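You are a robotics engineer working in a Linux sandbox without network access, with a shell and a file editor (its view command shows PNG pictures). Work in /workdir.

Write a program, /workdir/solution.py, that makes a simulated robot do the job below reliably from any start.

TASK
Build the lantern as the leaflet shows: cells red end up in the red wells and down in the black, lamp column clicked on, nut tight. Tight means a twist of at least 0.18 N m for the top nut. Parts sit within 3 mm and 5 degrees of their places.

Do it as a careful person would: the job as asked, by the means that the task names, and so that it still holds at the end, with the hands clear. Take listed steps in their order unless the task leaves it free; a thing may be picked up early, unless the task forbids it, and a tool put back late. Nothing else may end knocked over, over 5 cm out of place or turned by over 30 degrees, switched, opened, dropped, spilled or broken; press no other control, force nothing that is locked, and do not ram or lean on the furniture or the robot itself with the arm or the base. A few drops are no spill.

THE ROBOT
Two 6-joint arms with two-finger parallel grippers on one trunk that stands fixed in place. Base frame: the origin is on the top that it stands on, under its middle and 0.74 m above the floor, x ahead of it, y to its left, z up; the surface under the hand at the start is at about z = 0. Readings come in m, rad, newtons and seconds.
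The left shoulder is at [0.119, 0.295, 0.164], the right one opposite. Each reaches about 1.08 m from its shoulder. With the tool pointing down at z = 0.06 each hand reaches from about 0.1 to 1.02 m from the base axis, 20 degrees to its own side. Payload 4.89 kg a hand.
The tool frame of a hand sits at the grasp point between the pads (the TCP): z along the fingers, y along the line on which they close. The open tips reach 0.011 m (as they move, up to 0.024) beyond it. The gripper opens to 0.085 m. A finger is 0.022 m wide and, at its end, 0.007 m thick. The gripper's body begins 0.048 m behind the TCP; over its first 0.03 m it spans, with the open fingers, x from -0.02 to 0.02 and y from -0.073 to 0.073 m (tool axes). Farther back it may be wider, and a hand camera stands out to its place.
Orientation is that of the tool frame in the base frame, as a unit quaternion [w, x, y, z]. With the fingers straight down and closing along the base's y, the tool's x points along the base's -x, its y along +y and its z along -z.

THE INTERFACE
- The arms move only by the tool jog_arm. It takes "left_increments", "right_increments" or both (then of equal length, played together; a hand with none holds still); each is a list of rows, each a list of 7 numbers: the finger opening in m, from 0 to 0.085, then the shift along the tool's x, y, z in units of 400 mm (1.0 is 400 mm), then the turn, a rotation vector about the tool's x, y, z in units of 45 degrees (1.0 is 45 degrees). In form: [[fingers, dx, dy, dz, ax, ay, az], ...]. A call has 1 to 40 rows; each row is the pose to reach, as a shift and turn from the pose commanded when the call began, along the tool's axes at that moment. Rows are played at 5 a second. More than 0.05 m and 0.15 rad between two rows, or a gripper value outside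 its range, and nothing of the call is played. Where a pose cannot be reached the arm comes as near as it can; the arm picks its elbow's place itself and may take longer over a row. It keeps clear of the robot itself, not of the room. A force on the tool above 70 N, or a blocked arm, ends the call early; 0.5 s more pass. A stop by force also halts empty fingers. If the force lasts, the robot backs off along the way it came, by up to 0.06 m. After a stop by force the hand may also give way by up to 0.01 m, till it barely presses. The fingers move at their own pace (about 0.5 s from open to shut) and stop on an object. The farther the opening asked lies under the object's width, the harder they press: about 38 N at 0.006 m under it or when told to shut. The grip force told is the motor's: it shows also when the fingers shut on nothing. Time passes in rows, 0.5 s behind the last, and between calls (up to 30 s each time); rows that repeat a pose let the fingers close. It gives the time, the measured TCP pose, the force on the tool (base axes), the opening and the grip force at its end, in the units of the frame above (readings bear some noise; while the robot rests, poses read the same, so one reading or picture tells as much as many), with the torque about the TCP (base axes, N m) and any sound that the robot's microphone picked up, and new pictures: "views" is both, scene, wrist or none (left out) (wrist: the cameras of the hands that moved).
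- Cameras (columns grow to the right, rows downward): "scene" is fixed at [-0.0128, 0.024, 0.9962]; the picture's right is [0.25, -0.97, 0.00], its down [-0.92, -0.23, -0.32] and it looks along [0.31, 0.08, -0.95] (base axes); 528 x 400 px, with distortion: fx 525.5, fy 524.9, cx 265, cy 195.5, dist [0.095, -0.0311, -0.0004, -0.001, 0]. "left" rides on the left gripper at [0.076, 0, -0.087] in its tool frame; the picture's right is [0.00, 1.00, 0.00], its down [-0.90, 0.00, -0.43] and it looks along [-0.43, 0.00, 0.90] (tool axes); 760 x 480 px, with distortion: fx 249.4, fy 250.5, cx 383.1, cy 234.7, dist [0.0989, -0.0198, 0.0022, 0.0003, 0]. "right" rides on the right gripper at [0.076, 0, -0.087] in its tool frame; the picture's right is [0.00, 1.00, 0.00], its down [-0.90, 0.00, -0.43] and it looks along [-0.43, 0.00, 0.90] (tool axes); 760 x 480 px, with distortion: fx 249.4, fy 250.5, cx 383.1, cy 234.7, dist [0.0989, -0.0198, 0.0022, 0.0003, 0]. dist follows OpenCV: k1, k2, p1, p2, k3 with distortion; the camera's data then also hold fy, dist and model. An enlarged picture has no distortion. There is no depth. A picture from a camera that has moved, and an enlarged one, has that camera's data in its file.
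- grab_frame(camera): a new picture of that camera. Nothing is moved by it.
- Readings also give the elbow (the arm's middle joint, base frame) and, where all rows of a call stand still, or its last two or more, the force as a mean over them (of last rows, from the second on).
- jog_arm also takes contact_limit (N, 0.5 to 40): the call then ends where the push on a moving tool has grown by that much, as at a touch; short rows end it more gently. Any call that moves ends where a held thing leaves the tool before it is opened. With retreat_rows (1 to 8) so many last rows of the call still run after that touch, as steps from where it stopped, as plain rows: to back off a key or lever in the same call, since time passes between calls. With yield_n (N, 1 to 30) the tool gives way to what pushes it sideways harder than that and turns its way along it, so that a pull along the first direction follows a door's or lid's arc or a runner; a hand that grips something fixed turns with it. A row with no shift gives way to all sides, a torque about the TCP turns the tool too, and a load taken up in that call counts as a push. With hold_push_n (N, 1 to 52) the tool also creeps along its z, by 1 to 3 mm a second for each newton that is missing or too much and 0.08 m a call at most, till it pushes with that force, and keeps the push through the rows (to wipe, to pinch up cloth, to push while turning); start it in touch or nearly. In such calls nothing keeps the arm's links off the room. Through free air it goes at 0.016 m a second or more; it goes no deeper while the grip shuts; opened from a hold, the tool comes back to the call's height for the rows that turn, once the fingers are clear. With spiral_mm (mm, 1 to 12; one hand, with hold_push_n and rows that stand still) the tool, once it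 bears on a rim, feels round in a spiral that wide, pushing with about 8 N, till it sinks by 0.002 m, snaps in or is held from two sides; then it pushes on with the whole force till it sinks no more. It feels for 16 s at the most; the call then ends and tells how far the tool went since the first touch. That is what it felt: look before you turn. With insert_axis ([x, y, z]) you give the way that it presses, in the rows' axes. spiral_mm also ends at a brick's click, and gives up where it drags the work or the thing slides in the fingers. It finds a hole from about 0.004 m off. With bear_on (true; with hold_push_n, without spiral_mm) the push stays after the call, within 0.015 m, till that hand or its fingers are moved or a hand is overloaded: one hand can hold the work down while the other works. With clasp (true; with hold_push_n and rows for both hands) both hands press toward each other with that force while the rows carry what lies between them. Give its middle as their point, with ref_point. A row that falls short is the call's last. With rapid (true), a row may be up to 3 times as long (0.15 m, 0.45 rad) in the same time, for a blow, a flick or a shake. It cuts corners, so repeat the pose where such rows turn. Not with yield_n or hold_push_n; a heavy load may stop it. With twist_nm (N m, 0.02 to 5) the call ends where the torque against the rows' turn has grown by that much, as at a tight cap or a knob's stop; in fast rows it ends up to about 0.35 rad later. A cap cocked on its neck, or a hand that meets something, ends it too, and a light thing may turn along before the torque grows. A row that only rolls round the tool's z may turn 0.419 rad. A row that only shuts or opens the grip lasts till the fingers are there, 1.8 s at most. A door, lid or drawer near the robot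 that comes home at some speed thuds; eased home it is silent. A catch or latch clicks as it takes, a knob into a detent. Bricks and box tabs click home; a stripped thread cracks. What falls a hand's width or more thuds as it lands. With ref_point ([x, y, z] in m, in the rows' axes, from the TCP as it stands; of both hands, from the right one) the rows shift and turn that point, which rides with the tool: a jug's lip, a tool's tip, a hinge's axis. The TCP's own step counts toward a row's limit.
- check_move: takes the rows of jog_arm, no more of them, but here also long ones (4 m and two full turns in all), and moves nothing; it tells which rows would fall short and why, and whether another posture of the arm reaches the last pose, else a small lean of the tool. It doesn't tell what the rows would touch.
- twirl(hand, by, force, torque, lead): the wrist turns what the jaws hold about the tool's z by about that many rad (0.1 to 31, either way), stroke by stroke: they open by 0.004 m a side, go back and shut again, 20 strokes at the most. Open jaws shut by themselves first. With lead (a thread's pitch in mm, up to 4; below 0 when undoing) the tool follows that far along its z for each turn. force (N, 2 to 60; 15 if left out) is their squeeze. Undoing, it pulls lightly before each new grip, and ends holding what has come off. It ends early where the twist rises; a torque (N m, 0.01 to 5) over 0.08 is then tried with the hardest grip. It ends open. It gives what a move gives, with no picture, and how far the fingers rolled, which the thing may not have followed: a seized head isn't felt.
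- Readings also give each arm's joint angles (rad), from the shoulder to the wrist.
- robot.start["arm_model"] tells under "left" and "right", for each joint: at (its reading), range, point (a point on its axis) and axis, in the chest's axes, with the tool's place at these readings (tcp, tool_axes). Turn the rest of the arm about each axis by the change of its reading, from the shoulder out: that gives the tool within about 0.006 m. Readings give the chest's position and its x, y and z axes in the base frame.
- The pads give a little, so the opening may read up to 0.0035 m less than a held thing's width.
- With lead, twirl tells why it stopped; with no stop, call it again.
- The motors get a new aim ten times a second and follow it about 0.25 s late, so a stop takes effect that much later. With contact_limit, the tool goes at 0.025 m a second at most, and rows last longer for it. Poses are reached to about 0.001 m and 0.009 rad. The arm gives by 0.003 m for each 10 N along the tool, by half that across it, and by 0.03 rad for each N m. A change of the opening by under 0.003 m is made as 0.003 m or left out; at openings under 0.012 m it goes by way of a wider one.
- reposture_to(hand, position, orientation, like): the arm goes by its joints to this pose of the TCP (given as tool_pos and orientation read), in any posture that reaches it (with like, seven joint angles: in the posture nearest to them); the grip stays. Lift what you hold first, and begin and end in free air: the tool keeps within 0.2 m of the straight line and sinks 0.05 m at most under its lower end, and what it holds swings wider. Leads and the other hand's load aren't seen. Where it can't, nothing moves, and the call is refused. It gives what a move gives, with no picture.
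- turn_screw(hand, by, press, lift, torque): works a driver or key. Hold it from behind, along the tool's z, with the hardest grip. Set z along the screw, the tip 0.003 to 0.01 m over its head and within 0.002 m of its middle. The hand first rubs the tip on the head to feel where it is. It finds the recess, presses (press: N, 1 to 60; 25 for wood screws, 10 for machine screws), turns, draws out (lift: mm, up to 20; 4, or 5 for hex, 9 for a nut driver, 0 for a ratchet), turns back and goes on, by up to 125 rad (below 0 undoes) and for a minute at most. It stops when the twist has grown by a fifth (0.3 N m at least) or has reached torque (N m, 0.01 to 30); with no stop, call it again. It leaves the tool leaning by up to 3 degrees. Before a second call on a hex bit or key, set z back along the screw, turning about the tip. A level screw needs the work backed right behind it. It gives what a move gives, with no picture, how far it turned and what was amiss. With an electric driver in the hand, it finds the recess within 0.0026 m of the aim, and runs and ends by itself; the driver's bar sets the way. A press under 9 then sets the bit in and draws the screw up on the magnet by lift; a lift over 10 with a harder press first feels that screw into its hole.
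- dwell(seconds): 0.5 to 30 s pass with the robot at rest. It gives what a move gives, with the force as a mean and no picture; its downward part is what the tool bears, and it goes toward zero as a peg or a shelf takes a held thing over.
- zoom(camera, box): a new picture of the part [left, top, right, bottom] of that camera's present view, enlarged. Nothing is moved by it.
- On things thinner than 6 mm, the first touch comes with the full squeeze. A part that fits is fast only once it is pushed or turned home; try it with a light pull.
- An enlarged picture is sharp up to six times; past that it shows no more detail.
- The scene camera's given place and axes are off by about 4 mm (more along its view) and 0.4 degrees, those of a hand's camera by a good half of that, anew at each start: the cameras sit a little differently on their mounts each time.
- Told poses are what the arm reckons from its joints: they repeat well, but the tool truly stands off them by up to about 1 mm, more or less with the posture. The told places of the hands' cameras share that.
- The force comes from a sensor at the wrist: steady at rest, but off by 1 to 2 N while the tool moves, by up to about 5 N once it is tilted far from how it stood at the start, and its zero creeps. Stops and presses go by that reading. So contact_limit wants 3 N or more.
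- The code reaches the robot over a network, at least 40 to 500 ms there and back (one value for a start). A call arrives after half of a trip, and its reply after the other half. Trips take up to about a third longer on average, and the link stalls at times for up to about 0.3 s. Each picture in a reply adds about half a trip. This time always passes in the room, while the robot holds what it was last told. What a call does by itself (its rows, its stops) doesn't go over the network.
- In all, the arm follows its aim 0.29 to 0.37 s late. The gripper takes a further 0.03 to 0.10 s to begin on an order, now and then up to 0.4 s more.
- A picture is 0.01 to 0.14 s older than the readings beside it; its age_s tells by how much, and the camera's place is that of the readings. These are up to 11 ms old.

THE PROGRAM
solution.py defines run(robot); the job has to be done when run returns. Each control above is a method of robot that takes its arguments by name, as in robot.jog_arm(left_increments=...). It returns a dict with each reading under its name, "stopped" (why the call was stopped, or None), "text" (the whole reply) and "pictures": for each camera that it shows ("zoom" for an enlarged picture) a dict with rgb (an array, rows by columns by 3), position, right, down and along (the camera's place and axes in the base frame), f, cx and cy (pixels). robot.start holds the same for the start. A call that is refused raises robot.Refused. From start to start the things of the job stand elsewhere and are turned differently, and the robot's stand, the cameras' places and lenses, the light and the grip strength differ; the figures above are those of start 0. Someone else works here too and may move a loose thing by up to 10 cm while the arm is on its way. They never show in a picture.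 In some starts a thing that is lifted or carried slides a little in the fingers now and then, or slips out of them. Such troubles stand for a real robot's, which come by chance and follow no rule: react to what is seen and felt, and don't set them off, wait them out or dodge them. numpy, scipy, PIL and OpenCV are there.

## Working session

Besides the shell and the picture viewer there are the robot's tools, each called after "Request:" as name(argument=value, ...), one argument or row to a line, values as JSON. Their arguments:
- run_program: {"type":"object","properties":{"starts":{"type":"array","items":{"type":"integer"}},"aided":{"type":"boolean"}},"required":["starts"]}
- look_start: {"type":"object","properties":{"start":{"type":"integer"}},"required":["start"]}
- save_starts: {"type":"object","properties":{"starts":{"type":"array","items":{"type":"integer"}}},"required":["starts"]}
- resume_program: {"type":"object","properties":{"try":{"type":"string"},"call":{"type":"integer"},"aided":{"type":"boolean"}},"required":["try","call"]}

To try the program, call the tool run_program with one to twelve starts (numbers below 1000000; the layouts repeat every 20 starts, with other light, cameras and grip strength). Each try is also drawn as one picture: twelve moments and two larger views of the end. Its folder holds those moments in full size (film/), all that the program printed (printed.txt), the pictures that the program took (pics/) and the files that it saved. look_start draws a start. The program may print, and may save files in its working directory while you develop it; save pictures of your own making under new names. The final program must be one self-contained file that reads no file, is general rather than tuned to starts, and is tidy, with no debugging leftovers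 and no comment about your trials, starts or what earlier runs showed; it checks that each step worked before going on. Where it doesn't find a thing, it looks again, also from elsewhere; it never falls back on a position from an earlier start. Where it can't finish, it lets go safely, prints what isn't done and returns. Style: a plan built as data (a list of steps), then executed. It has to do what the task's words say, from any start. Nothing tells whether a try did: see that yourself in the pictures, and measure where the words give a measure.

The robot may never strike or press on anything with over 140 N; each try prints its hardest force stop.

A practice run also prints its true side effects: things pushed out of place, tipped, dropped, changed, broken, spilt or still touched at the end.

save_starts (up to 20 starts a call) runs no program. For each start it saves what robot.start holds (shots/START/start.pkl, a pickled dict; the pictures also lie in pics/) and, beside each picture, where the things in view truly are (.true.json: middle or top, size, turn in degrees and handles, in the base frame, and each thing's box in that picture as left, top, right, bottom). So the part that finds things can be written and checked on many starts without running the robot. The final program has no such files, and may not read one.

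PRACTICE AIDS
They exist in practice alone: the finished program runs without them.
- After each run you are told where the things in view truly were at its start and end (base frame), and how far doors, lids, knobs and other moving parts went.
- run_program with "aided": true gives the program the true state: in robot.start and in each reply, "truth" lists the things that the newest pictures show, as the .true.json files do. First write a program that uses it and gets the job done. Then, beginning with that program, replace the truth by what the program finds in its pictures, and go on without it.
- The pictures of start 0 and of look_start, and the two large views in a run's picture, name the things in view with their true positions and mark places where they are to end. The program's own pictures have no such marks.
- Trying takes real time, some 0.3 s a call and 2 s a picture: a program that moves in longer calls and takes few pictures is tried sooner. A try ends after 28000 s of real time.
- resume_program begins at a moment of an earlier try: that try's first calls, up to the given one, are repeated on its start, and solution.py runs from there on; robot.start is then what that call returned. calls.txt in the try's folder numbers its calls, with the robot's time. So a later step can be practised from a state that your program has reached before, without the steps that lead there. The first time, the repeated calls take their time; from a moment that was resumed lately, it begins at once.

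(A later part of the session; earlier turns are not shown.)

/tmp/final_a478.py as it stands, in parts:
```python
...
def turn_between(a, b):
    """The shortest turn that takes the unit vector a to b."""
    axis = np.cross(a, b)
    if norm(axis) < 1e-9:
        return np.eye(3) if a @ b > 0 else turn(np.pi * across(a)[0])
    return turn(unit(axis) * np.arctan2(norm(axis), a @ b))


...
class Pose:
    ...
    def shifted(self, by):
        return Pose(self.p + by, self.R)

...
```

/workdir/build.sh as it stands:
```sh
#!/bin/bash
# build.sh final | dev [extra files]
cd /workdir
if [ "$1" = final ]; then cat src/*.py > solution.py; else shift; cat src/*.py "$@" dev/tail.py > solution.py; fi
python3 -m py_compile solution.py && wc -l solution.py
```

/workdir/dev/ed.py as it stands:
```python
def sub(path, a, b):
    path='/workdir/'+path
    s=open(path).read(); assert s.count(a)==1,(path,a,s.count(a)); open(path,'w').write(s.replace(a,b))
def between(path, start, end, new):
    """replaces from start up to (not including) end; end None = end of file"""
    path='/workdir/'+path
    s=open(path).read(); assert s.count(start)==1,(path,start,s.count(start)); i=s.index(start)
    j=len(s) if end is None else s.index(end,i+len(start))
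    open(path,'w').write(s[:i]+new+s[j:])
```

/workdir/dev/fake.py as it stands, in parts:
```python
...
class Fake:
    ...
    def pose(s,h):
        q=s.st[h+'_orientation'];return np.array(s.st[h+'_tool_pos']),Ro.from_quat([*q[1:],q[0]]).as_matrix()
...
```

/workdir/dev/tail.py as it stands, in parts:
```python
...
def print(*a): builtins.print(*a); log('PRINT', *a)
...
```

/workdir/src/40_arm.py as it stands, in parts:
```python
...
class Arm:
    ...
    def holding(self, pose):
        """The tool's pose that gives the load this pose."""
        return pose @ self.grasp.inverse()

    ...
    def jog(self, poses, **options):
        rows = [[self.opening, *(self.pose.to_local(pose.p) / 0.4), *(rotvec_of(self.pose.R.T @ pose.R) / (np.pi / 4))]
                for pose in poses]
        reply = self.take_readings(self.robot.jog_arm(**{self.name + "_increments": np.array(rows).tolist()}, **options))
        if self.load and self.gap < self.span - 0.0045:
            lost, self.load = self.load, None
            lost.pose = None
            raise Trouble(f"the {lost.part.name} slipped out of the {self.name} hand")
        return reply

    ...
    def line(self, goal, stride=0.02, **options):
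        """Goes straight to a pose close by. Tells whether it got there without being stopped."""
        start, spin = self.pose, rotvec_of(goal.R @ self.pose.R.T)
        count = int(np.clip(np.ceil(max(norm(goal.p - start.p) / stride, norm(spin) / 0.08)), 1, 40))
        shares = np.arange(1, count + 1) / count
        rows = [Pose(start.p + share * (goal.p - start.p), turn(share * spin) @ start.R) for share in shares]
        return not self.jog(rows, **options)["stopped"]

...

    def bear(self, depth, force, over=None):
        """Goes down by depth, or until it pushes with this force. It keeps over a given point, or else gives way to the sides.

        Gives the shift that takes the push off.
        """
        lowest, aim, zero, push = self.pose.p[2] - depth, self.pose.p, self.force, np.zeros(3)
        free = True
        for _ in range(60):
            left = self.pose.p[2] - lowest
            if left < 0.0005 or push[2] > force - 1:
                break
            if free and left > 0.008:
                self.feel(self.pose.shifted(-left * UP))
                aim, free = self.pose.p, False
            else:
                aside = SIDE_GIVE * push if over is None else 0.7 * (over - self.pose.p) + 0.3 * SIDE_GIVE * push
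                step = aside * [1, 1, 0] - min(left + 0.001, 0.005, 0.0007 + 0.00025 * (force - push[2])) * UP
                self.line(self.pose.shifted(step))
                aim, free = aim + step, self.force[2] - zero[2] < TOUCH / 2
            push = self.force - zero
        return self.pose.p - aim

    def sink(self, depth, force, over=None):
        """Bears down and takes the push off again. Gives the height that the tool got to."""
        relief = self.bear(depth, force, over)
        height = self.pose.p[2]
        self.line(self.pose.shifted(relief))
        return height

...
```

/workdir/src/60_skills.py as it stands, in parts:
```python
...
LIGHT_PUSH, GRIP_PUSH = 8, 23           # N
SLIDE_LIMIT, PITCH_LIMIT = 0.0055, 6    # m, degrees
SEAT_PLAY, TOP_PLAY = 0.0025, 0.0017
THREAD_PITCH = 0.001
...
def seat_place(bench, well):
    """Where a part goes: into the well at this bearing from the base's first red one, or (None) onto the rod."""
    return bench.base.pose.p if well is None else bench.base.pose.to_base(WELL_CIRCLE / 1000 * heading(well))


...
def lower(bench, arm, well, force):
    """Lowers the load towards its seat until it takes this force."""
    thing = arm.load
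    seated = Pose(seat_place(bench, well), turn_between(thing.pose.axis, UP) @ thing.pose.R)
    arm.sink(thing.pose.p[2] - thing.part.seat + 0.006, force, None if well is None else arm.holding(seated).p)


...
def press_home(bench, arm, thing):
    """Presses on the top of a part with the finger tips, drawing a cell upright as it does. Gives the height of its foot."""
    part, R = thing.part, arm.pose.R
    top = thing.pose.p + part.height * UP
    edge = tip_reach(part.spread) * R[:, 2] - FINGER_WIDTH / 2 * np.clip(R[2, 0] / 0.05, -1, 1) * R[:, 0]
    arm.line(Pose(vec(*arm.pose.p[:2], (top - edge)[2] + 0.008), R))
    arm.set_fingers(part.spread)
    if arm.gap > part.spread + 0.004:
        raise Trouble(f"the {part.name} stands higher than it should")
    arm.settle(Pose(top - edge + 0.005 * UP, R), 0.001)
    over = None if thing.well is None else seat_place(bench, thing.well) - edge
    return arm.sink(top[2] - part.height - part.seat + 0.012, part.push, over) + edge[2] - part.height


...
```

```bash
cd /workdir; head -12 runs/045_start207/log.txt; tail -8 runs/045_start207/log.txt; md5sum solution.py /tmp/final_a478.py
```

```text
0 [-0.6  1.6] -0.0 feel z166.1 F[0.6 0.6 1.5] push1 z166.0 F[-0.1 -0.3  5.6] push2 z166.0 F[ 0.9  1.3 10.2]
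1 [ 1.  -0.4] -0.0 feel z166.2 F[0.7 0.3 1.4] push1 z166.1 F[ 0.  -0.5  5.9] push2 z166.1 F[-1.3 -2.  10.6]
2 [ 0.8 -0.4] 0.0 feel z166.1 F[0.7 0.8 1.3] push1 z166.1 F[-0.1 -0.1  5.5] push2 z166.1 F[-0.6 -1.1 10.3]
3 [-1.1  0.4] 0.0 feel z166.1 F[0.2 0.9 1.3] push1 z166.1 F[-0.4  0.1  5.5] push2 z166.1 F[-1.4 -1.  10.5]
4 [-0.4  0.4] -0.0 feel z166.0 F[ 0.5 -0.1  1.7] push1 z165.9 F[-0.4 -0.6  5.7] push2 z165.9 F[-1.3 -1.9 10.9]
5 [ 0.5 -0.1] -0.0 feel z166.1 F[0.  0.6 1.6] push1 z166.0 F[-0.1  0.4  7.1] push2 z166.0 F[-1.  -1.  11.4]
6 [-0.2 -0.7] 0.0 feel z165.9 F[0.2 0.2 1.2] push1 z165.9 F[-0.2 -0.8  5.5] push2 z165.8 F[-1.1 -2.  11. ]
7 [-0.6 -0.6] 0.0 feel z166.1 F[0.6 0.  1.5] push1 z166.0 F[ 0.2 -0.7  6. ] push2 z166.0 F[-0.4 -1.7 10.5]
8 [0.8 0.6] 0.0 feel z166.1 F[1.2 0.6 1. ] push1 z166.0 F[ 0.2 -0.1  5.3] push2 z166.0 F[-0.6 -1.3 10.4]
9 [-0.1 -0.9] 0.0 feel z166.0 F[0.6 0.6 1.1] push1 z165.9 F[0.  0.2 5.8] push2 z165.9 F[-1.  -0.8 10.4]
10 [-0.4 -0.7] 0.0 feel z165.9 F[0.5 0.8 1.7] push1 z165.9 F[-0.2  0.7  6. ] push2 z165.8 F[-0.9 -1.2 11.1]
11 [-0.1  0.4] 0.0 feel z166.1 F[ 0.7 -0.1  1.2] push1 z166.1 F[ 0.  -0.4  5.5] push2 z166.0 F[-0.8 -1.8 10.6]
142 [-0.4 -0.3] 0.02 feel z165.9 F[0.8 1.  2.2] push1 z165.9 F[0.2 0.  6.5] push2 z165.8 F[-0.8 -1.  11.4]
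143 [-0.4 -0.1] -0.04 feel z166.0 F[ 0.6 -0.3  1.4] push1 z165.9 F[ 0.  -0.8  5.9] push2 z165.9 F[-0.9 -1.9 10.9]
144 [0.2 0.2] 0.07 feel z165.9 F[1.  0.6 1.8] push1 z165.8 F[0.1 0.1 6.4] push2 z165.8 F[-0.1 -1.  11.4]
145 [-0.3  0.6] -0.15 feel z166.0 F[ 1.1 -0.1  1.7] push1 z166.0 F[ 0.4 -1.   6. ] push2 z165.9 F[-0.2 -2.2 11.2]
146 [-0.9  0. ] -0.18 feel z166.0 F[0.7 0.5 1.8] push1 z165.9 F[ 0.3 -0.3  6.2] push2 z165.9 F[-0.7 -1.7 11.2]
147 [ 0.2 -0.2] -0.18 feel z166.0 F[0.9 0.5 1.3] push1 z165.9 F[ 0.3 -0.4  5.9] push2 z165.9 F[-0.6 -1.2 10.4]
148 [ 0.6 -0.1] -0.04 feel z166.1 F[0.3 0.8 1.6] push1 z166.0 F[-0.3 -0.7  6. ] push2 z165.9 F[ 0.5  0.6 11. ]
149 [0.6 0.6] -0.14 feel z166.1 F[0.7 0.3 1.3] push1 z166.0 F[ 0.1 -0.4  5.9] push2 z165.9 F[ 1.2  1.  10.6]
84c1cbf1ea968b680645cfbc09a5ccd1  solution.py
a478ac20cff17902a6afb78dbb50ca48  /tmp/final_a478.py
```

```bash
cd /workdir; cat src/50_bench.py
```

```text
# ---------------------------------------------------------------- the bench: where things are

# How far a fit may take a thing from its expected pose: along, then about, its axes.
STANDING = vec(0.005, 0.005, 0.0001, 0.0005, 0.0005, 0.1)
ANY_HEIGHT = vec(0.005, 0.005, 0.005, 0.0005, 0.0005, 0.1)
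ANY_TILT = vec(0.005, 0.005, 0.005, 0.05, 0.05, 0.1)
IN_HAND = vec(0.004, 0.002, 0.004, 0.01, 0.05, 0.01)

STANDING_PARTS = (COVER, HOOD, GLOBE, CELL, NUT, REFLECTOR, COLUMN, TURNED_CELL, TURNED_COLUMN)
NEAR_TILES = tuple(itertools.product((0.22, 0.36), (0.08, 0.30)))
WIDE_TILES = tuple(itertools.product((0.05, 0.3, 0.55), (-0.15, 0.2, 0.55)))
CALIBRATION_VIEWS = ((0, -20, 0.31, -5), (90, 20, 0.31, 25), (160, 0, 0.3, 5), (-80, 10, 0.3, 15), (0, 0, 0.42, 20))


def swivels(thing):
    """A lying thing's pose with slightly different bearings, or a standing thing's as it is."""
    return [thing.turned(UP * np.radians(yaw)) for yaw in (range(-12, 13, 3) if thing.lies() else [0])]


def measure(view, thing, reach):
    """Looks for a loose part within reach of where it was. It may rest a little higher or lower, or aslant on something."""
    edges, shifts = thing.edges(), grid([X, Y], reach, GRAIN)
    poses = [pose.shifted(rise * UP) for pose in swivels(thing) for rise in (-0.006, 0, 0.006)]
    level = view.locate(edges, poses, shifts, ANY_HEIGHT)
    if level.share > 0.75:
        return level
    tilts = [thing.turned(heading(bearing) * tilt) for bearing in range(0, 360, 45) for tilt in (0.1, 0.2)]
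    aslant = view.locate(edges, [pose.shifted(rise * UP) for pose in tilts for rise in (0, 0.004)], shifts, ANY_TILT)
    return aslant if aslant.share > level.share + 0.12 else level


def likely_things(views, part, edges, rests, most, exact=True):
    """Where a part with these edges may rest, exactly or only roughly in one of these ways. The likeliest place comes first."""
    found = []
    for view in views:
        for score, pose in scan(view, edges, rests, most):
            if score > 0.4:
                sighting = view.fit(edges, pose, STANDING) if exact else measure(view, Thing(part, pose), 0.004)
                found.append((score + sighting.share, Thing(part, sighting.pose)))
    return [thing for quality, thing in sorted(found, key=lambda item: -item[0]) if quality > (1.2 if exact else 1.15)]


class Bench:
    def __init__(self, robot):
        self.robot = robot
        self.heard = []
        self.arms = [Arm(self, name) for name in ("left", "right")]
        self.base = Thing(BASE)
        self.parts = [Thing(part) for part in (COVER, HOOD, GLOBE, CELL, CELL, CELL, CELL, NUT, REFLECTOR, COLUMN)]
        self.leaflet = None
        self.stand = None       # where the base stood at first
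        self.homes = []         # places where parts have stood, with the radius that is known to fit there
        self.misses = []        # grips that were tried without success

    def other(self, arm):
        return self.arms[arm is self.arms[0]]

    def known(self):
        return [thing for thing in [self.base] + self.parts if thing.pose]

    def loose(self, part=None):
        """The things, of this kind or of any, that are neither on the lantern nor in a hand."""
        held = [arm.load for arm in self.arms]
        kind = [thing for thing in self.parts if not part or thing.part.name == part.name]
        return [thing for thing in kind if not thing.fitted and thing not in held]

    def fitted(self, part, well=None):
        return next((thing for thing in self.parts if thing.fitted and thing.part is part and thing.well == well), None)

    def room(self, arm, without=(), other_parked=False):
        """What this arm has to keep clear of. Until the leaflet is found, that includes all the far side of the bench."""
        other = self.other(arm)
        things = [thing for thing in self.known() if thing not in (arm.load, other.load, *without)]
        posts = [post for thing in things for post in thing.part.posts(thing.pose)]
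        posts += [(*place[:2], 0, 0) for place in [thing.pose.p for thing in without] + [home for home, _ in self.homes]]
        if self.leaflet is None:
            posts.append((0.6, 0, 0.3, LEAFLET_SIZE[2]))
        faces = np.zeros((0, 4)) if self.leaflet is None else leaflet_faces(self.leaflet)
        return Room(np.array(posts), np.vstack([MAST, other.body(PARKED if other_parked else other.posture)]), faces)

    def note_home(self, thing):
        self.homes = [home for home in self.homes if norm(home[0] - thing.pose.p) > 0.01]
        self.homes.append((thing.pose.p, max(thing.part.radius, 0.025) if thing.pose.axis[2] > 0.999 else 0))

    def park(self):
        for arm in sorted(self.arms, key=lambda arm: -abs(arm.pose.p[1])):
            arm.park()

    # ---- from above

    def lookouts(self):
        """The arms to look with: both as they are parked, then each in turn from another place."""
        self.park()
        yield self.arms
        for arm in self.arms:
            arm.travel(viewpoint(vec(0.25, -0.3 * arm.kinematics.side, 0), 0, -15, 0.58, -5))
            yield [arm]
            arm.park()

    def find_leaflet(self):
        poses = [upright(0.52, y, 0, np.radians(yaw)) for yaw in range(-30, 31, 2) for y in (-0.2, 0, 0.2)]
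        for arms in self.lookouts():
            views = [arm.look(vec(0.4, -0.05 * arm.kinematics.side, 0.03), 0.36) for arm in arms]
            found = [item for view in views for item in view.search(LEAFLET_EDGES, poses, grid([X, Y / 2], 0.2, 0.008), 0.008)]
            score, pose = max(found, key=lambda item: item[0], default=(0, None))
            if score > 0.5:
                return pose
        raise Trouble("the leaflet is not in sight")

    def overviews(self):
        """Sets of pictures of the top: from each lookout those of its middle, then those of all of it."""
        for arms in self.lookouts():
            for tiles in (NEAR_TILES, WIDE_TILES):
                yield [arm.look(vec(x, -y * arm.kinematics.side, 0.03), 0.13) for arm in arms for x, y in tiles]

    def survey(self):
        """Finds the lantern and all loose parts anew."""
        self.leaflet = self.leaflet or self.find_leaflet()
        lanterns = []
        for views in self.overviews():
            if not lanterns:
                lanterns = likely_things(views, BASE, self.lantern_edges(rough=True), [upright(0, 0, 0)], 2)
                if not lanterns:
                    continue
                self.move_lantern(Pose(lanterns[0].pose.p, (self.base.pose or lanterns[0].pose).R))
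                for thing in self.loose():
                    thing.pose = None
            for exact, part in itertools.product((True, False), STANDING_PARTS):
                self.spot(views, part, part.edges, [upright(0, 0, TRAY_FLOOR)], exact)
            for part, turns in ((CELL, 360), (COLUMN, 180)):
                self.spot(views, part, part.side_edges, [part.lying(bearing) for bearing in range(0, turns, 15)], False)
            if all(thing.pose for thing in self.parts):
                return
        if not lanterns:
            raise Trouble("the base is not in sight")

    def spot(self, views, part, edges, rests, exact):
        """Gives the parts of this kind that have no place yet the likeliest free ones. A rough match needs a closer look."""
        missing = [thing for thing in self.loose(part) if not thing.pose]
        for view in views:
            view.solids = self.known()
        for found in likely_things(views, part, edges, rests, len(missing) + 2, exact) if missing else []:
            ahead, aside, _ = self.leaflet.to_local(found.middle())
            if not missing or ahead > 0 and abs(aside) < 0.25 or any(found.gap_to(thing) < -0.008 for thing in self.known()):
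                continue
            if exact or any(measure(self.close_up(arm, found, 0.006), found, 0.006).share > 0.65 for arm in self.arms):
                missing.pop().become(found)
                self.note_home(found)

    # ---- from close by

    def calibrate(self, arm):
        """Learns how the hand's camera sits from several views of the red wells."""
        views, poses = [], []
        guesses = [upright(*self.base.pose.p, yaw) for yaw in np.radians(np.arange(0, 180, 5))]
        target = self.base.pose.p + WELL_TOP / 1000 * UP
        for facing, *rest in CALIBRATION_VIEWS:
            try:
                arm.travel(viewpoint(target, facing * arm.kinematics.side, *rest))
            except NoWay:
                continue
            view = arm.look(target, 0.07)
            rough = view.locate(BASE.edges, guesses, grid([X, Y], 0.016, 0.002), ANY_HEIGHT, 0.002)
            sighting = view.fit(RED_RIMS, rough.pose, ANY_HEIGHT)
            if sighting.share > 0.6:
                views.append(view)
                poses.append(sighting.pose)
        if len(views) < 3:
            raise Trouble(f"the {arm.name} camera has too few good views of the base")
        mount, pose, agree = fit_mount(views, poses)
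        if not agree:
            raise Trouble(f"the {arm.name} camera's views of the base do not agree")
        arm.mount, self.base.pose = mount, pose

    def close_up(self, arm, thing, reach):
        view = arm.look(thing.middle(), np.hypot(thing.part.radius, thing.part.height / 2) + reach)
        view.solids = [other for other in self.known() if other is not thing and other.part is not GLOBE]
        return view

    def check_place(self, arm, thing, reach):
        """Measures where a loose part is, and by the width of its bore which way up the column stands."""
        view = self.close_up(arm, thing, reach)
        part, sighting = thing.part, measure(view, thing, reach)
        if part in (COLUMN, TURNED_COLUMN):
            turned = measure(view, Thing(OTHER_WAY_UP[part], thing.pose), reach)
            if turned.share > sighting.share + 0.05:
                part, sighting = OTHER_WAY_UP[part], turned
        if sighting.share < 0.45:
            raise Trouble(f"the {part.name} is not where it was")
        thing.part, thing.pose = part, sighting.pose

    def check_load(self, arm):
        """Measures how the load sits in the fingers."""
        thing, edges, side = arm.load, arm.load.part.edges, arm.pose.R[:, 1]
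        view, pads = self.close_up(arm, thing, 0.008), thing.pose.to_base(thing.part.grip * UP)
        ray = unit(pads - view.camera.p)
        poses = [thing.pose.turned(turn(side * np.radians(pitch)), pads).shifted(depth * ray)
                 for pitch in range(-39, 40, 3) for depth in (-0.005, 0, 0.005)]
        shifts = grid([np.cross(side, ray), side], [0.012, 0.0012], GRAIN / 2)
        starts = [thing.pose] + [pose for _, pose in view.search(edges, poses, shifts, GRAIN / 2)[:4]]
        sighting = clearest(view.fit(edges, pose, IN_HAND, thing.pose) for pose in starts)
        slid = clearest(view.fit(edges, pose, IN_HAND) for pose in starts)
        if slid.share > sighting.share + 0.1:
            sighting = slid
        if sighting.share < 0.4:
            raise Trouble(f"the {thing.part.name} is not clearly seen in the {arm.name} hand")
        thing.pose = sighting.pose
        arm.grasp = arm.pose.inverse() @ thing.pose

    def check_top(self, arm, thing):
        """Measures where the top of a seated cell is."""
        seated = upright(*thing.pose.p[:2], thing.part.seat)
        sighting = self.close_up(arm, thing, 0.01).locate(thing.part.edges, [seated], grid([X, Y], 0.005, GRAIN / 2), STANDING)
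        if sighting.share < 0.35:
            raise Trouble(f"the {thing.part.name} is not seen in its well")
        thing.pose = upright(*sighting.pose.p)

    def lantern_edges(self, rough=False):
        """The edges by which the lantern is found as it now stands."""
        if self.fitted(HOOD):
            return HOODED_LANTERN
        if self.fitted(COVER):
            above = [(1000 * part.radius, 1000 * part.seat, 1000 * (part.seat + part.height))
                     for part in (COLUMN, REFLECTOR, GLOBE) if self.fitted(part)]
            return [Beside(edge, ((3, 86, 181), *above)) for edge in COVERED_LANTERN]
        return BASE_ROUND if rough else BASE.edges

    def move_lantern(self, pose):
        for thing in self.parts:
            if thing.fitted:
                thing.pose = pose @ self.base.pose.inverse() @ thing.pose
        self.base.pose = pose
        if self.stand is None:
            self.stand = pose.p * [1, 1, 0]

    def check_base(self, arm, reach=0.008):
        """Measures where the lantern stands and, while its wells show, how it is turned."""
        base, edges = self.base, self.lantern_edges()
        view = arm.look(base.pose.p + (HOOD.seat if self.fitted(HOOD) else 0.035) * UP, 0.067 + reach)
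        view.solids = [thing for thing in self.known()
                       if thing is not base and (not thing.fitted or thing.well is not None and not self.fitted(COVER))]
        turns = [0] if self.fitted(COVER) else np.radians(np.arange(-90, 90, 5))
        sighting = view.locate(edges, [base.pose @ upright(0, 0, 0, yaw) for yaw in turns], grid([X, Y], reach, GRAIN), STANDING)
        if sighting.share < 0.35:
            raise Trouble("the base is not where it was")
        self.move_lantern(upright(*sighting.pose.p[:2], 0, np.arctan2(sighting.pose.R[1, 0], sighting.pose.R[0, 0])))
```

```bash
cd /workdir; rm -rf src_v1; cp -r src src_v1; python3 - <<'E'
import sys; sys.path.insert(0, 'dev')
from ed import sub, between
A, S = 'src/40_arm.py', 'src/60_skills.py'
sub(A, '''        if self.load and self.gap < self.span - 0.0045:
''', '''        if "passed its limit" in (reply["stopped"] or ""):
            print(f"The {self.name} hand was stopped by a hard force.")
        if self.load and self.gap < self.span - 0.0045:
''')
sub(A, '''    def bear(self, depth, force, over=None):
        """Goes down by depth, or until it pushes with this force. It keeps over a given point, or else gives way to the sides.

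        Gives the shift that takes the push off.
        """
        lowest, aim, zero, push = self.pose.p[2] - depth, self.pose.p, self.force, np.zeros(3)
        free = True
''', '''    def bear(self, depth, force, over=None, enough=np.inf):
        """Goes down by depth, or until it pushes with this force; once it has gone far enough, a mere touch ends it.

        It keeps over a given point, or else gives way to the sides. Gives the shift that takes the push off.
        """
        lowest, aim, zero, push = self.pose.p[2] - depth, self.pose.p, self.force, np.zeros(3)
        free = True
''')
sub(A, '''                aim, free = self.pose.p, False
''', '''                aim, free = self.pose.p, False
                if lowest + depth - self.pose.p[2] > enough:
                    break
''')
sub(A, '''                self.line(self.pose.shifted(step))
                aim, free''', '''                if not self.line(self.pose.shifted(step)):
                    return np.zeros(3)
                aim, free''')
sub(A, '''    def sink(self, depth, force, over=None):
        """Bears down and takes the push off again. Gives the height that the tool got to."""
        relief = self.bear(depth, force, over)
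''', '''    def sink(self, depth, force, over=None, enough=np.inf):
        """Bears down and takes the push off again. Gives the height that the tool got to."""
        relief = self.bear(depth, force, over, enough)
''')
sub(S, 'SEAT_PLAY, TOP_PLAY = 0.0025, 0.0017', 'SEAT_PLAY, TOP_PLAY, REST_PLAY = 0.0025, 0.0017, 0.0012')
sub(S, '''    """Lowers the load towards its seat until it takes this force."""
    thing = arm.load
    seated = Pose(seat_place(bench, well), turn_between(thing.pose.axis, UP) @ thing.pose.R)
    arm.sink(thing.pose.p[2] - thing.part.seat + 0.006, force, None if well is None else arm.holding(seated).p)
''', '''    """Lowers the load until it rests on its seat or takes this force."""
    thing = arm.load
    seated = Pose(seat_place(bench, well), turn_between(thing.pose.axis, UP) @ thing.pose.R)
    way = thing.pose.p[2] - thing.part.seat
    arm.sink(way + 0.006, force, None if well is None else arm.holding(seated).p, way - REST_PLAY)
''')
sub(S, '''    """Presses on the top of a part with the finger tips, drawing a cell upright as it does. Gives the height of its foot."""
''', '''    """Presses on the top of a part with the finger tips, drawing a cell upright as it does. Gives the height of its foot.

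    A part that needs no force and rests on its seat already is only touched.
    """
''')
sub(S, '''    return arm.sink(top[2] - part.height - part.seat + 0.012, part.push, over) + edge[2] - part.height
''', '''    way = arm.pose.p[2] + edge[2] - part.height - part.seat
    enough = np.inf if part.push > LIGHT_PUSH else way - REST_PLAY
    return arm.sink(way + 0.007, part.push, over, enough) + edge[2] - part.height
''')
E
diff -r src_v1 src; cat dev/p1.py | head -40; cat dev/ev2.py | head -60; grep -h "press_home" runs/032*/log.txt | awk '{k=$3; if($3=="lamp")k="column"; for(i=1;i<=NF;i++) if($i=="foot") v=$(i+1); a[k]=a[k]" "v} END{for(k in a) print k, a[k]}'
```

```text
diff -r src_v1/40_arm.py src/40_arm.py
133a134,135
>         if "passed its limit" in (reply["stopped"] or ""):
>             print(f"The {self.name} hand was stopped by a hard force.")
176,177c178,179
<     def bear(self, depth, force, over=None):
<         """Goes down by depth, or until it pushes with this force. It keeps over a given point, or else gives way to the sides.
---
>     def bear(self, depth, force, over=None, enough=np.inf):
>         """Goes down by depth, or until it pushes with this force; once it has gone far enough, a mere touch ends it.
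179c181
<         Gives the shift that takes the push off.
---
>         It keeps over a given point, or else gives way to the sides. Gives the shift that takes the push off.
189a192,193
>                 if lowest + depth - self.pose.p[2] > enough:
>                     break
193c197,198
<                 self.line(self.pose.shifted(step))
---
>                 if not self.line(self.pose.shifted(step)):
>                     return np.zeros(3)
198c203
<     def sink(self, depth, force, over=None):
---
>     def sink(self, depth, force, over=None, enough=np.inf):
200c205
<         relief = self.bear(depth, force, over)
---
>         relief = self.bear(depth, force, over, enough)
diff -r src_v1/60_skills.py src/60_skills.py
8c8
< SEAT_PLAY, TOP_PLAY = 0.0025, 0.0017
---
> SEAT_PLAY, TOP_PLAY, REST_PLAY = 0.0025, 0.0017, 0.0012
248c248
<     """Lowers the load towards its seat until it takes this force."""
---
>     """Lowers the load until it rests on its seat or takes this force."""
251c251,252
<     arm.sink(thing.pose.p[2] - thing.part.seat + 0.006, force, None if well is None else arm.holding(seated).p)
---
>     way = thing.pose.p[2] - thing.part.seat
>     arm.sink(way + 0.006, force, None if well is None else arm.holding(seated).p, way - REST_PLAY)
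284c285,288
<     """Presses on the top of a part with the finger tips, drawing a cell upright as it does. Gives the height of its foot."""
---
>     """Presses on the top of a part with the finger tips, drawing a cell upright as it does. Gives the height of its foot.
> 
>     A part that needs no force and rests on its seat already is only touched.
>     """
294c298,300
<     return arm.sink(top[2] - part.height - part.seat + 0.012, part.push, over) + edge[2] - part.height
---
>     way = arm.pose.p[2] + edge[2] - part.height - part.seat
>     enough = np.inf if part.push > LIGHT_PUSH else way - REST_PLAY
>     return arm.sink(way + 0.007, part.push, over, enough) + edge[2] - part.height
# dev: state dumps and truth logs round every step; resumes from an embedded state
def truth(bench):
    cam = min(bench.arms, key=lambda a: a.pose.p[2]).name
    if 'truth' not in bench.robot.start or not bench.base.pose: return
    T = bench.robot.grab_frame(camera=cam).get('truth', [])
    log('   TRUTH', ' | '.join(f"{t['name'][-6:]}{(np.array(t['centre'][:2])*1000).round()}{(np.array(t['foot_top_z'])*1000).round()}t{t['tilt']}y{t['yaw']}" for t in T if 'tilt' in t and 'tray' not in t['name'] and 'leaflet' not in t['name'] and np.hypot(*(np.array(t['centre'][:2]) - bench.base.pose.p[:2])) < 0.06))
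_carry_out, _run0, _Bench = carry_out, run, Bench
def carry_out(bench, what, *rest):
    dump_state(bench, what)
    r = _carry_out(bench, what, *rest)
    truth(bench)
    if what == PLAN[-1][0]: dump_state(bench, 'end')
    return r
def run(robot):
    global PLAN
    if '_STATE' in globals():
        tag, bench = load_state(robot)
        PLAN = PLAN[[s[0][:4] if tag[:4] == "nut " and tag not in [q[0] for q in PLAN] else s[0] for s in PLAN].index(tag[:4] if tag not in [q[0] for q in PLAN] else tag):]
        Bench.__new__ = lambda cls, r: bench
        Bench.__init__ = lambda self, r: None
    _run0(robot)
import sys,re,numpy as np
for run in sys.argv[1:]:
    L=open(run+'/log.txt').read().split('\n');step='';low=[];tw=[];cells=None;heard=[];sp=[];fmax=0
    for l in L:
        if l.startswith('STATE'): step=l.split(' ',2)[2]
        m=re.match(r'\s*check_(\w+) \w+ (.*?)pic#(\d+) share ([\d.]+)',l)
        if m and float(m[4])<{'base':.45,'top':.45,'load':.5,'place':.55}[m[1]]: low.append(f"{m[1]}/{step[:5]}{m[4]}#{m[3]}")
        m=re.match(r'\s+#(\d+) .* F\[(.*?)\] T\[(.*?)\] gap',l)
        if m:
            fmax=max(fmax,np.linalg.norm(np.array(m[2].split(),float)))
            if step=='nut tight': tw.append(round(float(m[3].split()[2])))
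            if 'spiral' in l: sp.append(step[:8])
            if "'heard'" in l: heard.append(step[:4]+':'+re.search(r"'heard': '(.*?)'",l)[1][-14:])
        if 'TRUTH' in l and step.startswith('cover'): cells=l
    c=re.findall(r'(\w+)\[([^\]]*)\]\[([^\]]*)\]t(\d+)y(\S+)',cells);b=[x for x in c if x[0]=='base'][0];bp=np.array(b[1].split(),float);out=[]
    for x in c:
        if x[0]=='cell':
            d=np.array(x[1].split(),float)-bp;out.append(f"r{np.hypot(*d):.0f}@{(np.degrees(np.arctan2(d[1],d[0]))-float(b[4])-45+20)%360-20:.0f}z{x[2].split()[0][:-1]}t{x[3]}")
    print(run[-3:],*sorted(out,key=lambda s:float(s.split('@')[1].split('z')[0])),'tw',sorted(tw)[-3:],f'F{fmax:.0f}',heard,sp or '',*low)
column  85.9 84.7 85.4 86.3 86.0 85.4 84.8 85.2 85.4 85.6 85.3 85.8
nut  168.2 167.2 167.9 168.2 168.5 168.3 167.7 167.6 167.8 168.1 167.9 168.0
reflector  126.2 125.1 125.8 126.2 126.1 125.6 125.4 125.7 125.8 125.8 125.9 126.1
cell  11.7 11.6 12.0 11.6 10.6 11.1 11.2 10.7 11.3 11.2 11.0 11.1 11.6 10.9 12.2 11.7 11.4 11.7 11.8 12.0 11.3 11.0 11.2 11.4 11.0 10.8 11.5 11.2 11.2 11.3 11.3 11.7 11.0 11.2 11.2 11.4 11.3 11.4 11.7 11.6 11.2 11.4 11.5 11.6 11.3 11.4 11.8 11.5
globe  67.6 67.6 67.2 67.7 67.9 68.1 67.7 67.6 67.5 67.9 67.9 67.9
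hood  137.0 136.5 136.6 136.4 136.9 136.5 136.6 136.6 136.6 137.0 136.5 136.9
cover  33.9 33.2 32.8 33.1 33.6 33.5 33.4 33.4 33.4 33.8 33.5 33.6
```

```bash
cd /workdir; ./build.sh dev dev/p1.py; awk 'length>130' src/*.py | wc -l
```

```text
1906 solution.py
0
```

Request:
run_program(
  starts=[207,224,233],
  aided=true,
)

```text
start 207: the program ran to its end; ended at 804 s after 495 calls; force stops 0; side effects: none; picture: runs/046_start207/film.png
truly, at the start (base frame, m): lantern base middle [0.349, 0.033, 0.091], turned 70.0 degrees; lantern cell middle [0.26, 0.285, 0.031], turned -180.0 degrees; lantern cell middle [0.26, 0.225, 0.031], turned -180.0 degrees; lantern cell middle [0.32, 0.285, 0.031], turned -180.0 degrees; lantern cell middle [0.32, 0.225, 0.031], turned -180.0 degrees; cell cover middle [0.287, -0.142, 0.032], turned 180.0 degrees; reflector cone middle [0.29, 0.17, 0.014], turned -180.0 degrees; lantern globe middle [0.285, -0.265, 0.044], turned 180.0 degrees; lantern hood middle [0.411, -0.18, 0.022], turned 180.0 degrees; lamp column middle [0.38, 0.285, 0.026], turned -180.0 degrees; top nut middle [0.38, 0.185, 0.014], turned -180.0 degrees; blue shorts middle [0.421, 0.541, 0.034], its own corners (two of the hem, then the upper outer ends) [[0.431, 0.587, 0.001], [0.302, 0.578, 0.001], [0.303, 0.474, 0.005], [0.451, 0.448, 0.002]], the middle of its top edge [0.345, 0.521, 0.001], 18% lying open; lantern leaflet middle [0.621, 0.135, 0.133], turned -82.0 degrees; globe tray middle [0.345, -0.2, 0.007], turned -90.0 degrees
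truly, at the end (base frame, m): lantern base middle [0.346, 0.033, 0.091], turned 67.0 degrees; cell cover middle [0.346, 0.034, 0.06], turned -171.0 degrees; lantern globe middle [0.346, 0.035, 0.105], turned -176.0 degrees; lantern hood middle [0.346, 0.034, 0.152], turned -171.0 degrees; top nut middle [0.346, 0.033, 0.175], turned 128.0 degrees
The nut is tight at 0.31 N m.

start 224: the program ran to its end; ended at 1240 s after 589 calls; force stops 0; side effects: none; picture: runs/046_start224/film.png
truly, at the start (base frame, m): lantern base middle [0.217, -0.054, 0.091], turned -17.0 degrees; lantern cell middle [0.21, 0.185, 0.031], turned 180.0 degrees; lantern cell middle [0.21, 0.125, 0.031], turned 180.0 degrees; lantern cell middle [0.27, 0.185, 0.031], turned 180.0 degrees; lantern cell middle [0.27, 0.125, 0.031], turned 180.0 degrees; cell cover middle [0.237, -0.242, 0.032], turned 180.0 degrees; reflector cone middle [0.24, 0.07, 0.014], turned 180.0 degrees; lantern globe middle [0.235, -0.365, 0.044], turned 180.0 degrees; lantern hood middle [0.361, -0.28, 0.022], turned 180.0 degrees; lamp column middle [0.33, 0.185, 0.026], turned 180.0 degrees; top nut middle [0.33, 0.085, 0.014], turned 180.0 degrees; lantern leaflet middle [0.579, -0.126, 0.133], turned -92.0 degrees; globe tray middle [0.295, -0.3, 0.007], turned -90.0 degrees; blue shorts middle [0.371, 0.441, 0.034], its own corners (two of the hem, then the upper outer ends) [[0.381, 0.487, 0.001], [0.252, 0.478, 0.001], [0.253, 0.373, 0.005], [0.401, 0.348, 0.002]], the middle of its top edge [0.295, 0.421, 0.001], 18% lying open
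truly, at the end (base frame, m): lantern base middle [0.216, -0.057, 0.091], turned -20.0 degrees; cell cover middle [0.216, -0.057, 0.06], turned -167.0 degrees; lantern hood middle [0.216, -0.057, 0.152], turned 178.0 degrees; top nut middle [0.216, -0.057, 0.175], turned 146.0 degrees
cell into the second black well, red end down: the cell slipped out of the left hand
cell into the second black well, red end down: the cell is not where it was
The nut is tight at 0.35 N m.

start 233: the program ran to its end; ended at 1418 s after 629 calls; force stops 0; side effects: none; picture: runs/046_start233/film.png
truly, at the start (base frame, m): lantern base middle [0.347, -0.018, 0.091], turned -54.0 degrees; lantern cell middle [0.26, 0.235, 0.031], turned -180.0 degrees; lantern cell middle [0.26, 0.175, 0.031], turned -180.0 degrees; lantern cell middle [0.32, 0.235, 0.031], turned -180.0 degrees; lantern cell middle [0.32, 0.175, 0.031], turned -180.0 degrees; cell cover middle [0.281, -0.186, 0.032], turned -178.0 degrees; reflector cone middle [0.29, 0.12, 0.014], turned -180.0 degrees; lantern globe middle [0.284, -0.309, 0.044], turned -178.0 degrees; lantern hood middle [0.407, -0.22, 0.022], turned -178.0 degrees; lamp column middle [0.38, 0.235, 0.026], turned -180.0 degrees; top nut middle [0.38, 0.135, 0.014], turned -180.0 degrees; lantern leaflet middle [0.594, 0.079, 0.133], turned -89.0 degrees; blue shorts middle [0.421, 0.491, 0.034], its own corners (two of the hem, then the upper outer ends) [[0.431, 0.537, 0.001], [0.302, 0.528, 0.001], [0.303, 0.424, 0.005], [0.451, 0.398, 0.002]], the middle of its top edge [0.345, 0.471, 0.001], 18% lying open; cell tray middle [0.32, 0.18, 0.007], turned -90.0 degrees; globe tray middle [0.341, -0.242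, 0.007], turned -88.0 degrees
truly, at the end (base frame, m): lantern base middle [0.346, -0.02, 0.091], turned -56.0 degrees; cell cover middle [0.346, -0.021, 0.06], turned -180.0 degrees; lantern globe middle [0.346, -0.02, 0.105], turned -170.0 degrees; lantern hood middle [0.345, -0.02, 0.152], turned 180.0 degrees; top nut middle [0.346, -0.02, 0.175], turned 154.0 degrees
cell into the second black well, red end down: the cell slipped out of the right hand
cell into the second black well, red end down: the cell slipped out of the right hand
lamp column clicked on: the fingers met something beside the lamp column
The nut is tight at 0.31 N m.
```

```bash
cd /workdir; python3 dev/ev2.py runs/046_start207 runs/046_start224 runs/046_start233; grep -h "press_home" runs/046*/log.txt | awk '{k=$3; if($3=="lamp")k="column"; for(i=1;i<=NF;i++) if($i=="foot") v=$(i+1); a[k]=a[k]" "v} END{for(k in a) print k, a[k]}'; grep -B14 -A3 "!!.*met something\|PRINT.*met something" runs/046_start233/log.txt | cut -c1-240 | head -40; grep -h "TRUTH" runs/046*/log.txt | tail -1 | cut -c1-500
```

```text
207 r29@1z12t0 r29@91z12t180 r29@181z12t0 r30@270z12t178 tw [27, 28, 38] F50 ['lamp:snap']  load/nut r0.47#447 load/nut r0.47#450
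224 r29@-0z12t0 r29@90z12t178 r30@181z12t0 r30@271z12t178 tw [27, 35, 42] F50 ['lamp:snap']  base/nut t0.44#556
233 r28@-1z12t0 r28@89z12t180 r29@179z12t0 r29@271z12t179 tw [29, 30, 34] F52 ['lamp:snap']  load/lamp 0.46#444
column  85.6 85.2 85.5
nut  167.5 167.3 167.9
reflector  125.8 125.6 126.1
cell  11.3 11.3 11.3 10.8 11.2 11.2 11.5 11.2 11.3 11.2 11.4 11.7
globe  67.8 67.6 68.0
hood  136.8 136.5 136.6
cover  33.3 33.2 33.6
      route left 2 legs cpu0.0
      #385 t786 jog_arm l x25  p[436.6 210.9  77.4] F[-0.5 -2.1  1.8] T[15.  4.  2.] gap32.4/0.1  
         step[  93.62  227.08 -153.86] err[-0.22  0.02  0.36] aerr[ 0.13 -0.   -0.07]
        measure lamp column 0.015 pic#386 share 0.95 [454.82 242.83  13.02] tilt[-85.89 -87.75]v cpu0.3
        measure lamp column 0.015 pic#386 share 0.95 [454.82 242.83  13.02] tilt[-85.89 -87.75]v cpu0.3
      check_place left lamp column 0.015 pic#386 share 0.95 [454.82 242.83  13.02] tilt[-85.89 -87.75]v TURNED cpu0.6
      #387 t789 jog_arm l x3  p[434.  211.   57.9] F[-0.6 -2.   2.3] T[7. 8. 2.] gap32.4/0.1  
         step[ -2.62   0.08 -19.04] err[ 0.02  0.02 -0.46] aerr[-0.13  0.09  0.2 ]
      #388 t791 jog_arm l x7 {'contact_limit': 4.0} p[433.8 211.   36.8] F[-0.6 -1.9  2. ] T[10.  5.  1.] gap32.4/0.0 stopped in row 7 (left hand): touch 
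         step[ -0.02  -0.02 -27.54] err[-0.18  0.02  6.44] aerr[-0.03  0.02  0.1 ]
      feel left False None cpu0.0
      #389 t793 jog_arm l x2 {'contact_limit': 4.0} p[434.5 210.9  36.2] F[-1.1 -2.4  2.3] T[11.  2.  0.] gap32.4/0.1 stopped in row 2 (left hand): touch 
         step[ 0.18 -0.02 -6.44] err[ 0.52 -0.08  5.84] aerr[-0.03  0.02  0.1 ]
      feel left False None cpu0.0
      !! take the fingers met something beside the lamp column
    !! stand_clear the fingers met something beside the lamp column
  !! fetch the fingers met something beside the lamp column
PRINT lamp column clicked on: the fingers met something beside the lamp column
      #390 t795 jog_arm l x2  p[434.5 211.   35.8] F[-0.8 -2.   2.5] T[ 8.  3. -2.] gap39.6/0.1  
      #391 t798 jog_arm l x12 {'contact_limit': 10} p[414.1 184.   66. ] F[-0.9 -1.4  2.1] T[ 6.  4. -5.] gap39.6/0.0  
         step[-20.21 -26.47  30.27] err[-0.19 -0.53 -0.07] aerr[-0.09 -0.06 -0.04]
   TRUTH n base[346. -20.][  0. 181.]t0y-56.0 | n cell[317. -15.][12. 62.]t0y163.0 | n cell[374. -26.][12. 62.]t0y-177.0 | n cell[341. -49.][12. 63.]t179y-66.0 | n cell[352.   8.][12. 62.]t180y-179.0 |  cover[346. -21.][34. 86.]t0y-180.0 | r cone[346. -21.][126. 142.]t0y179.0 |  globe[346. -20.][ 68. 143.]t0y-170.0 | n hood[345. -20.][137. 168.]t0y180.0 | column[346. -21.][ 86. 126.]t0y-27.0 | op nut[346. -20.][168. 183.]t0y154.0
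```

```bash
cd /workdir; ./build.sh final; md5sum solution.py; grep -n "open(\|pickle\|truth\|log(" solution.py | head
```

```text
1767 solution.py
2e060f7e68ea34fab454255ee9eb6442  solution.py
```

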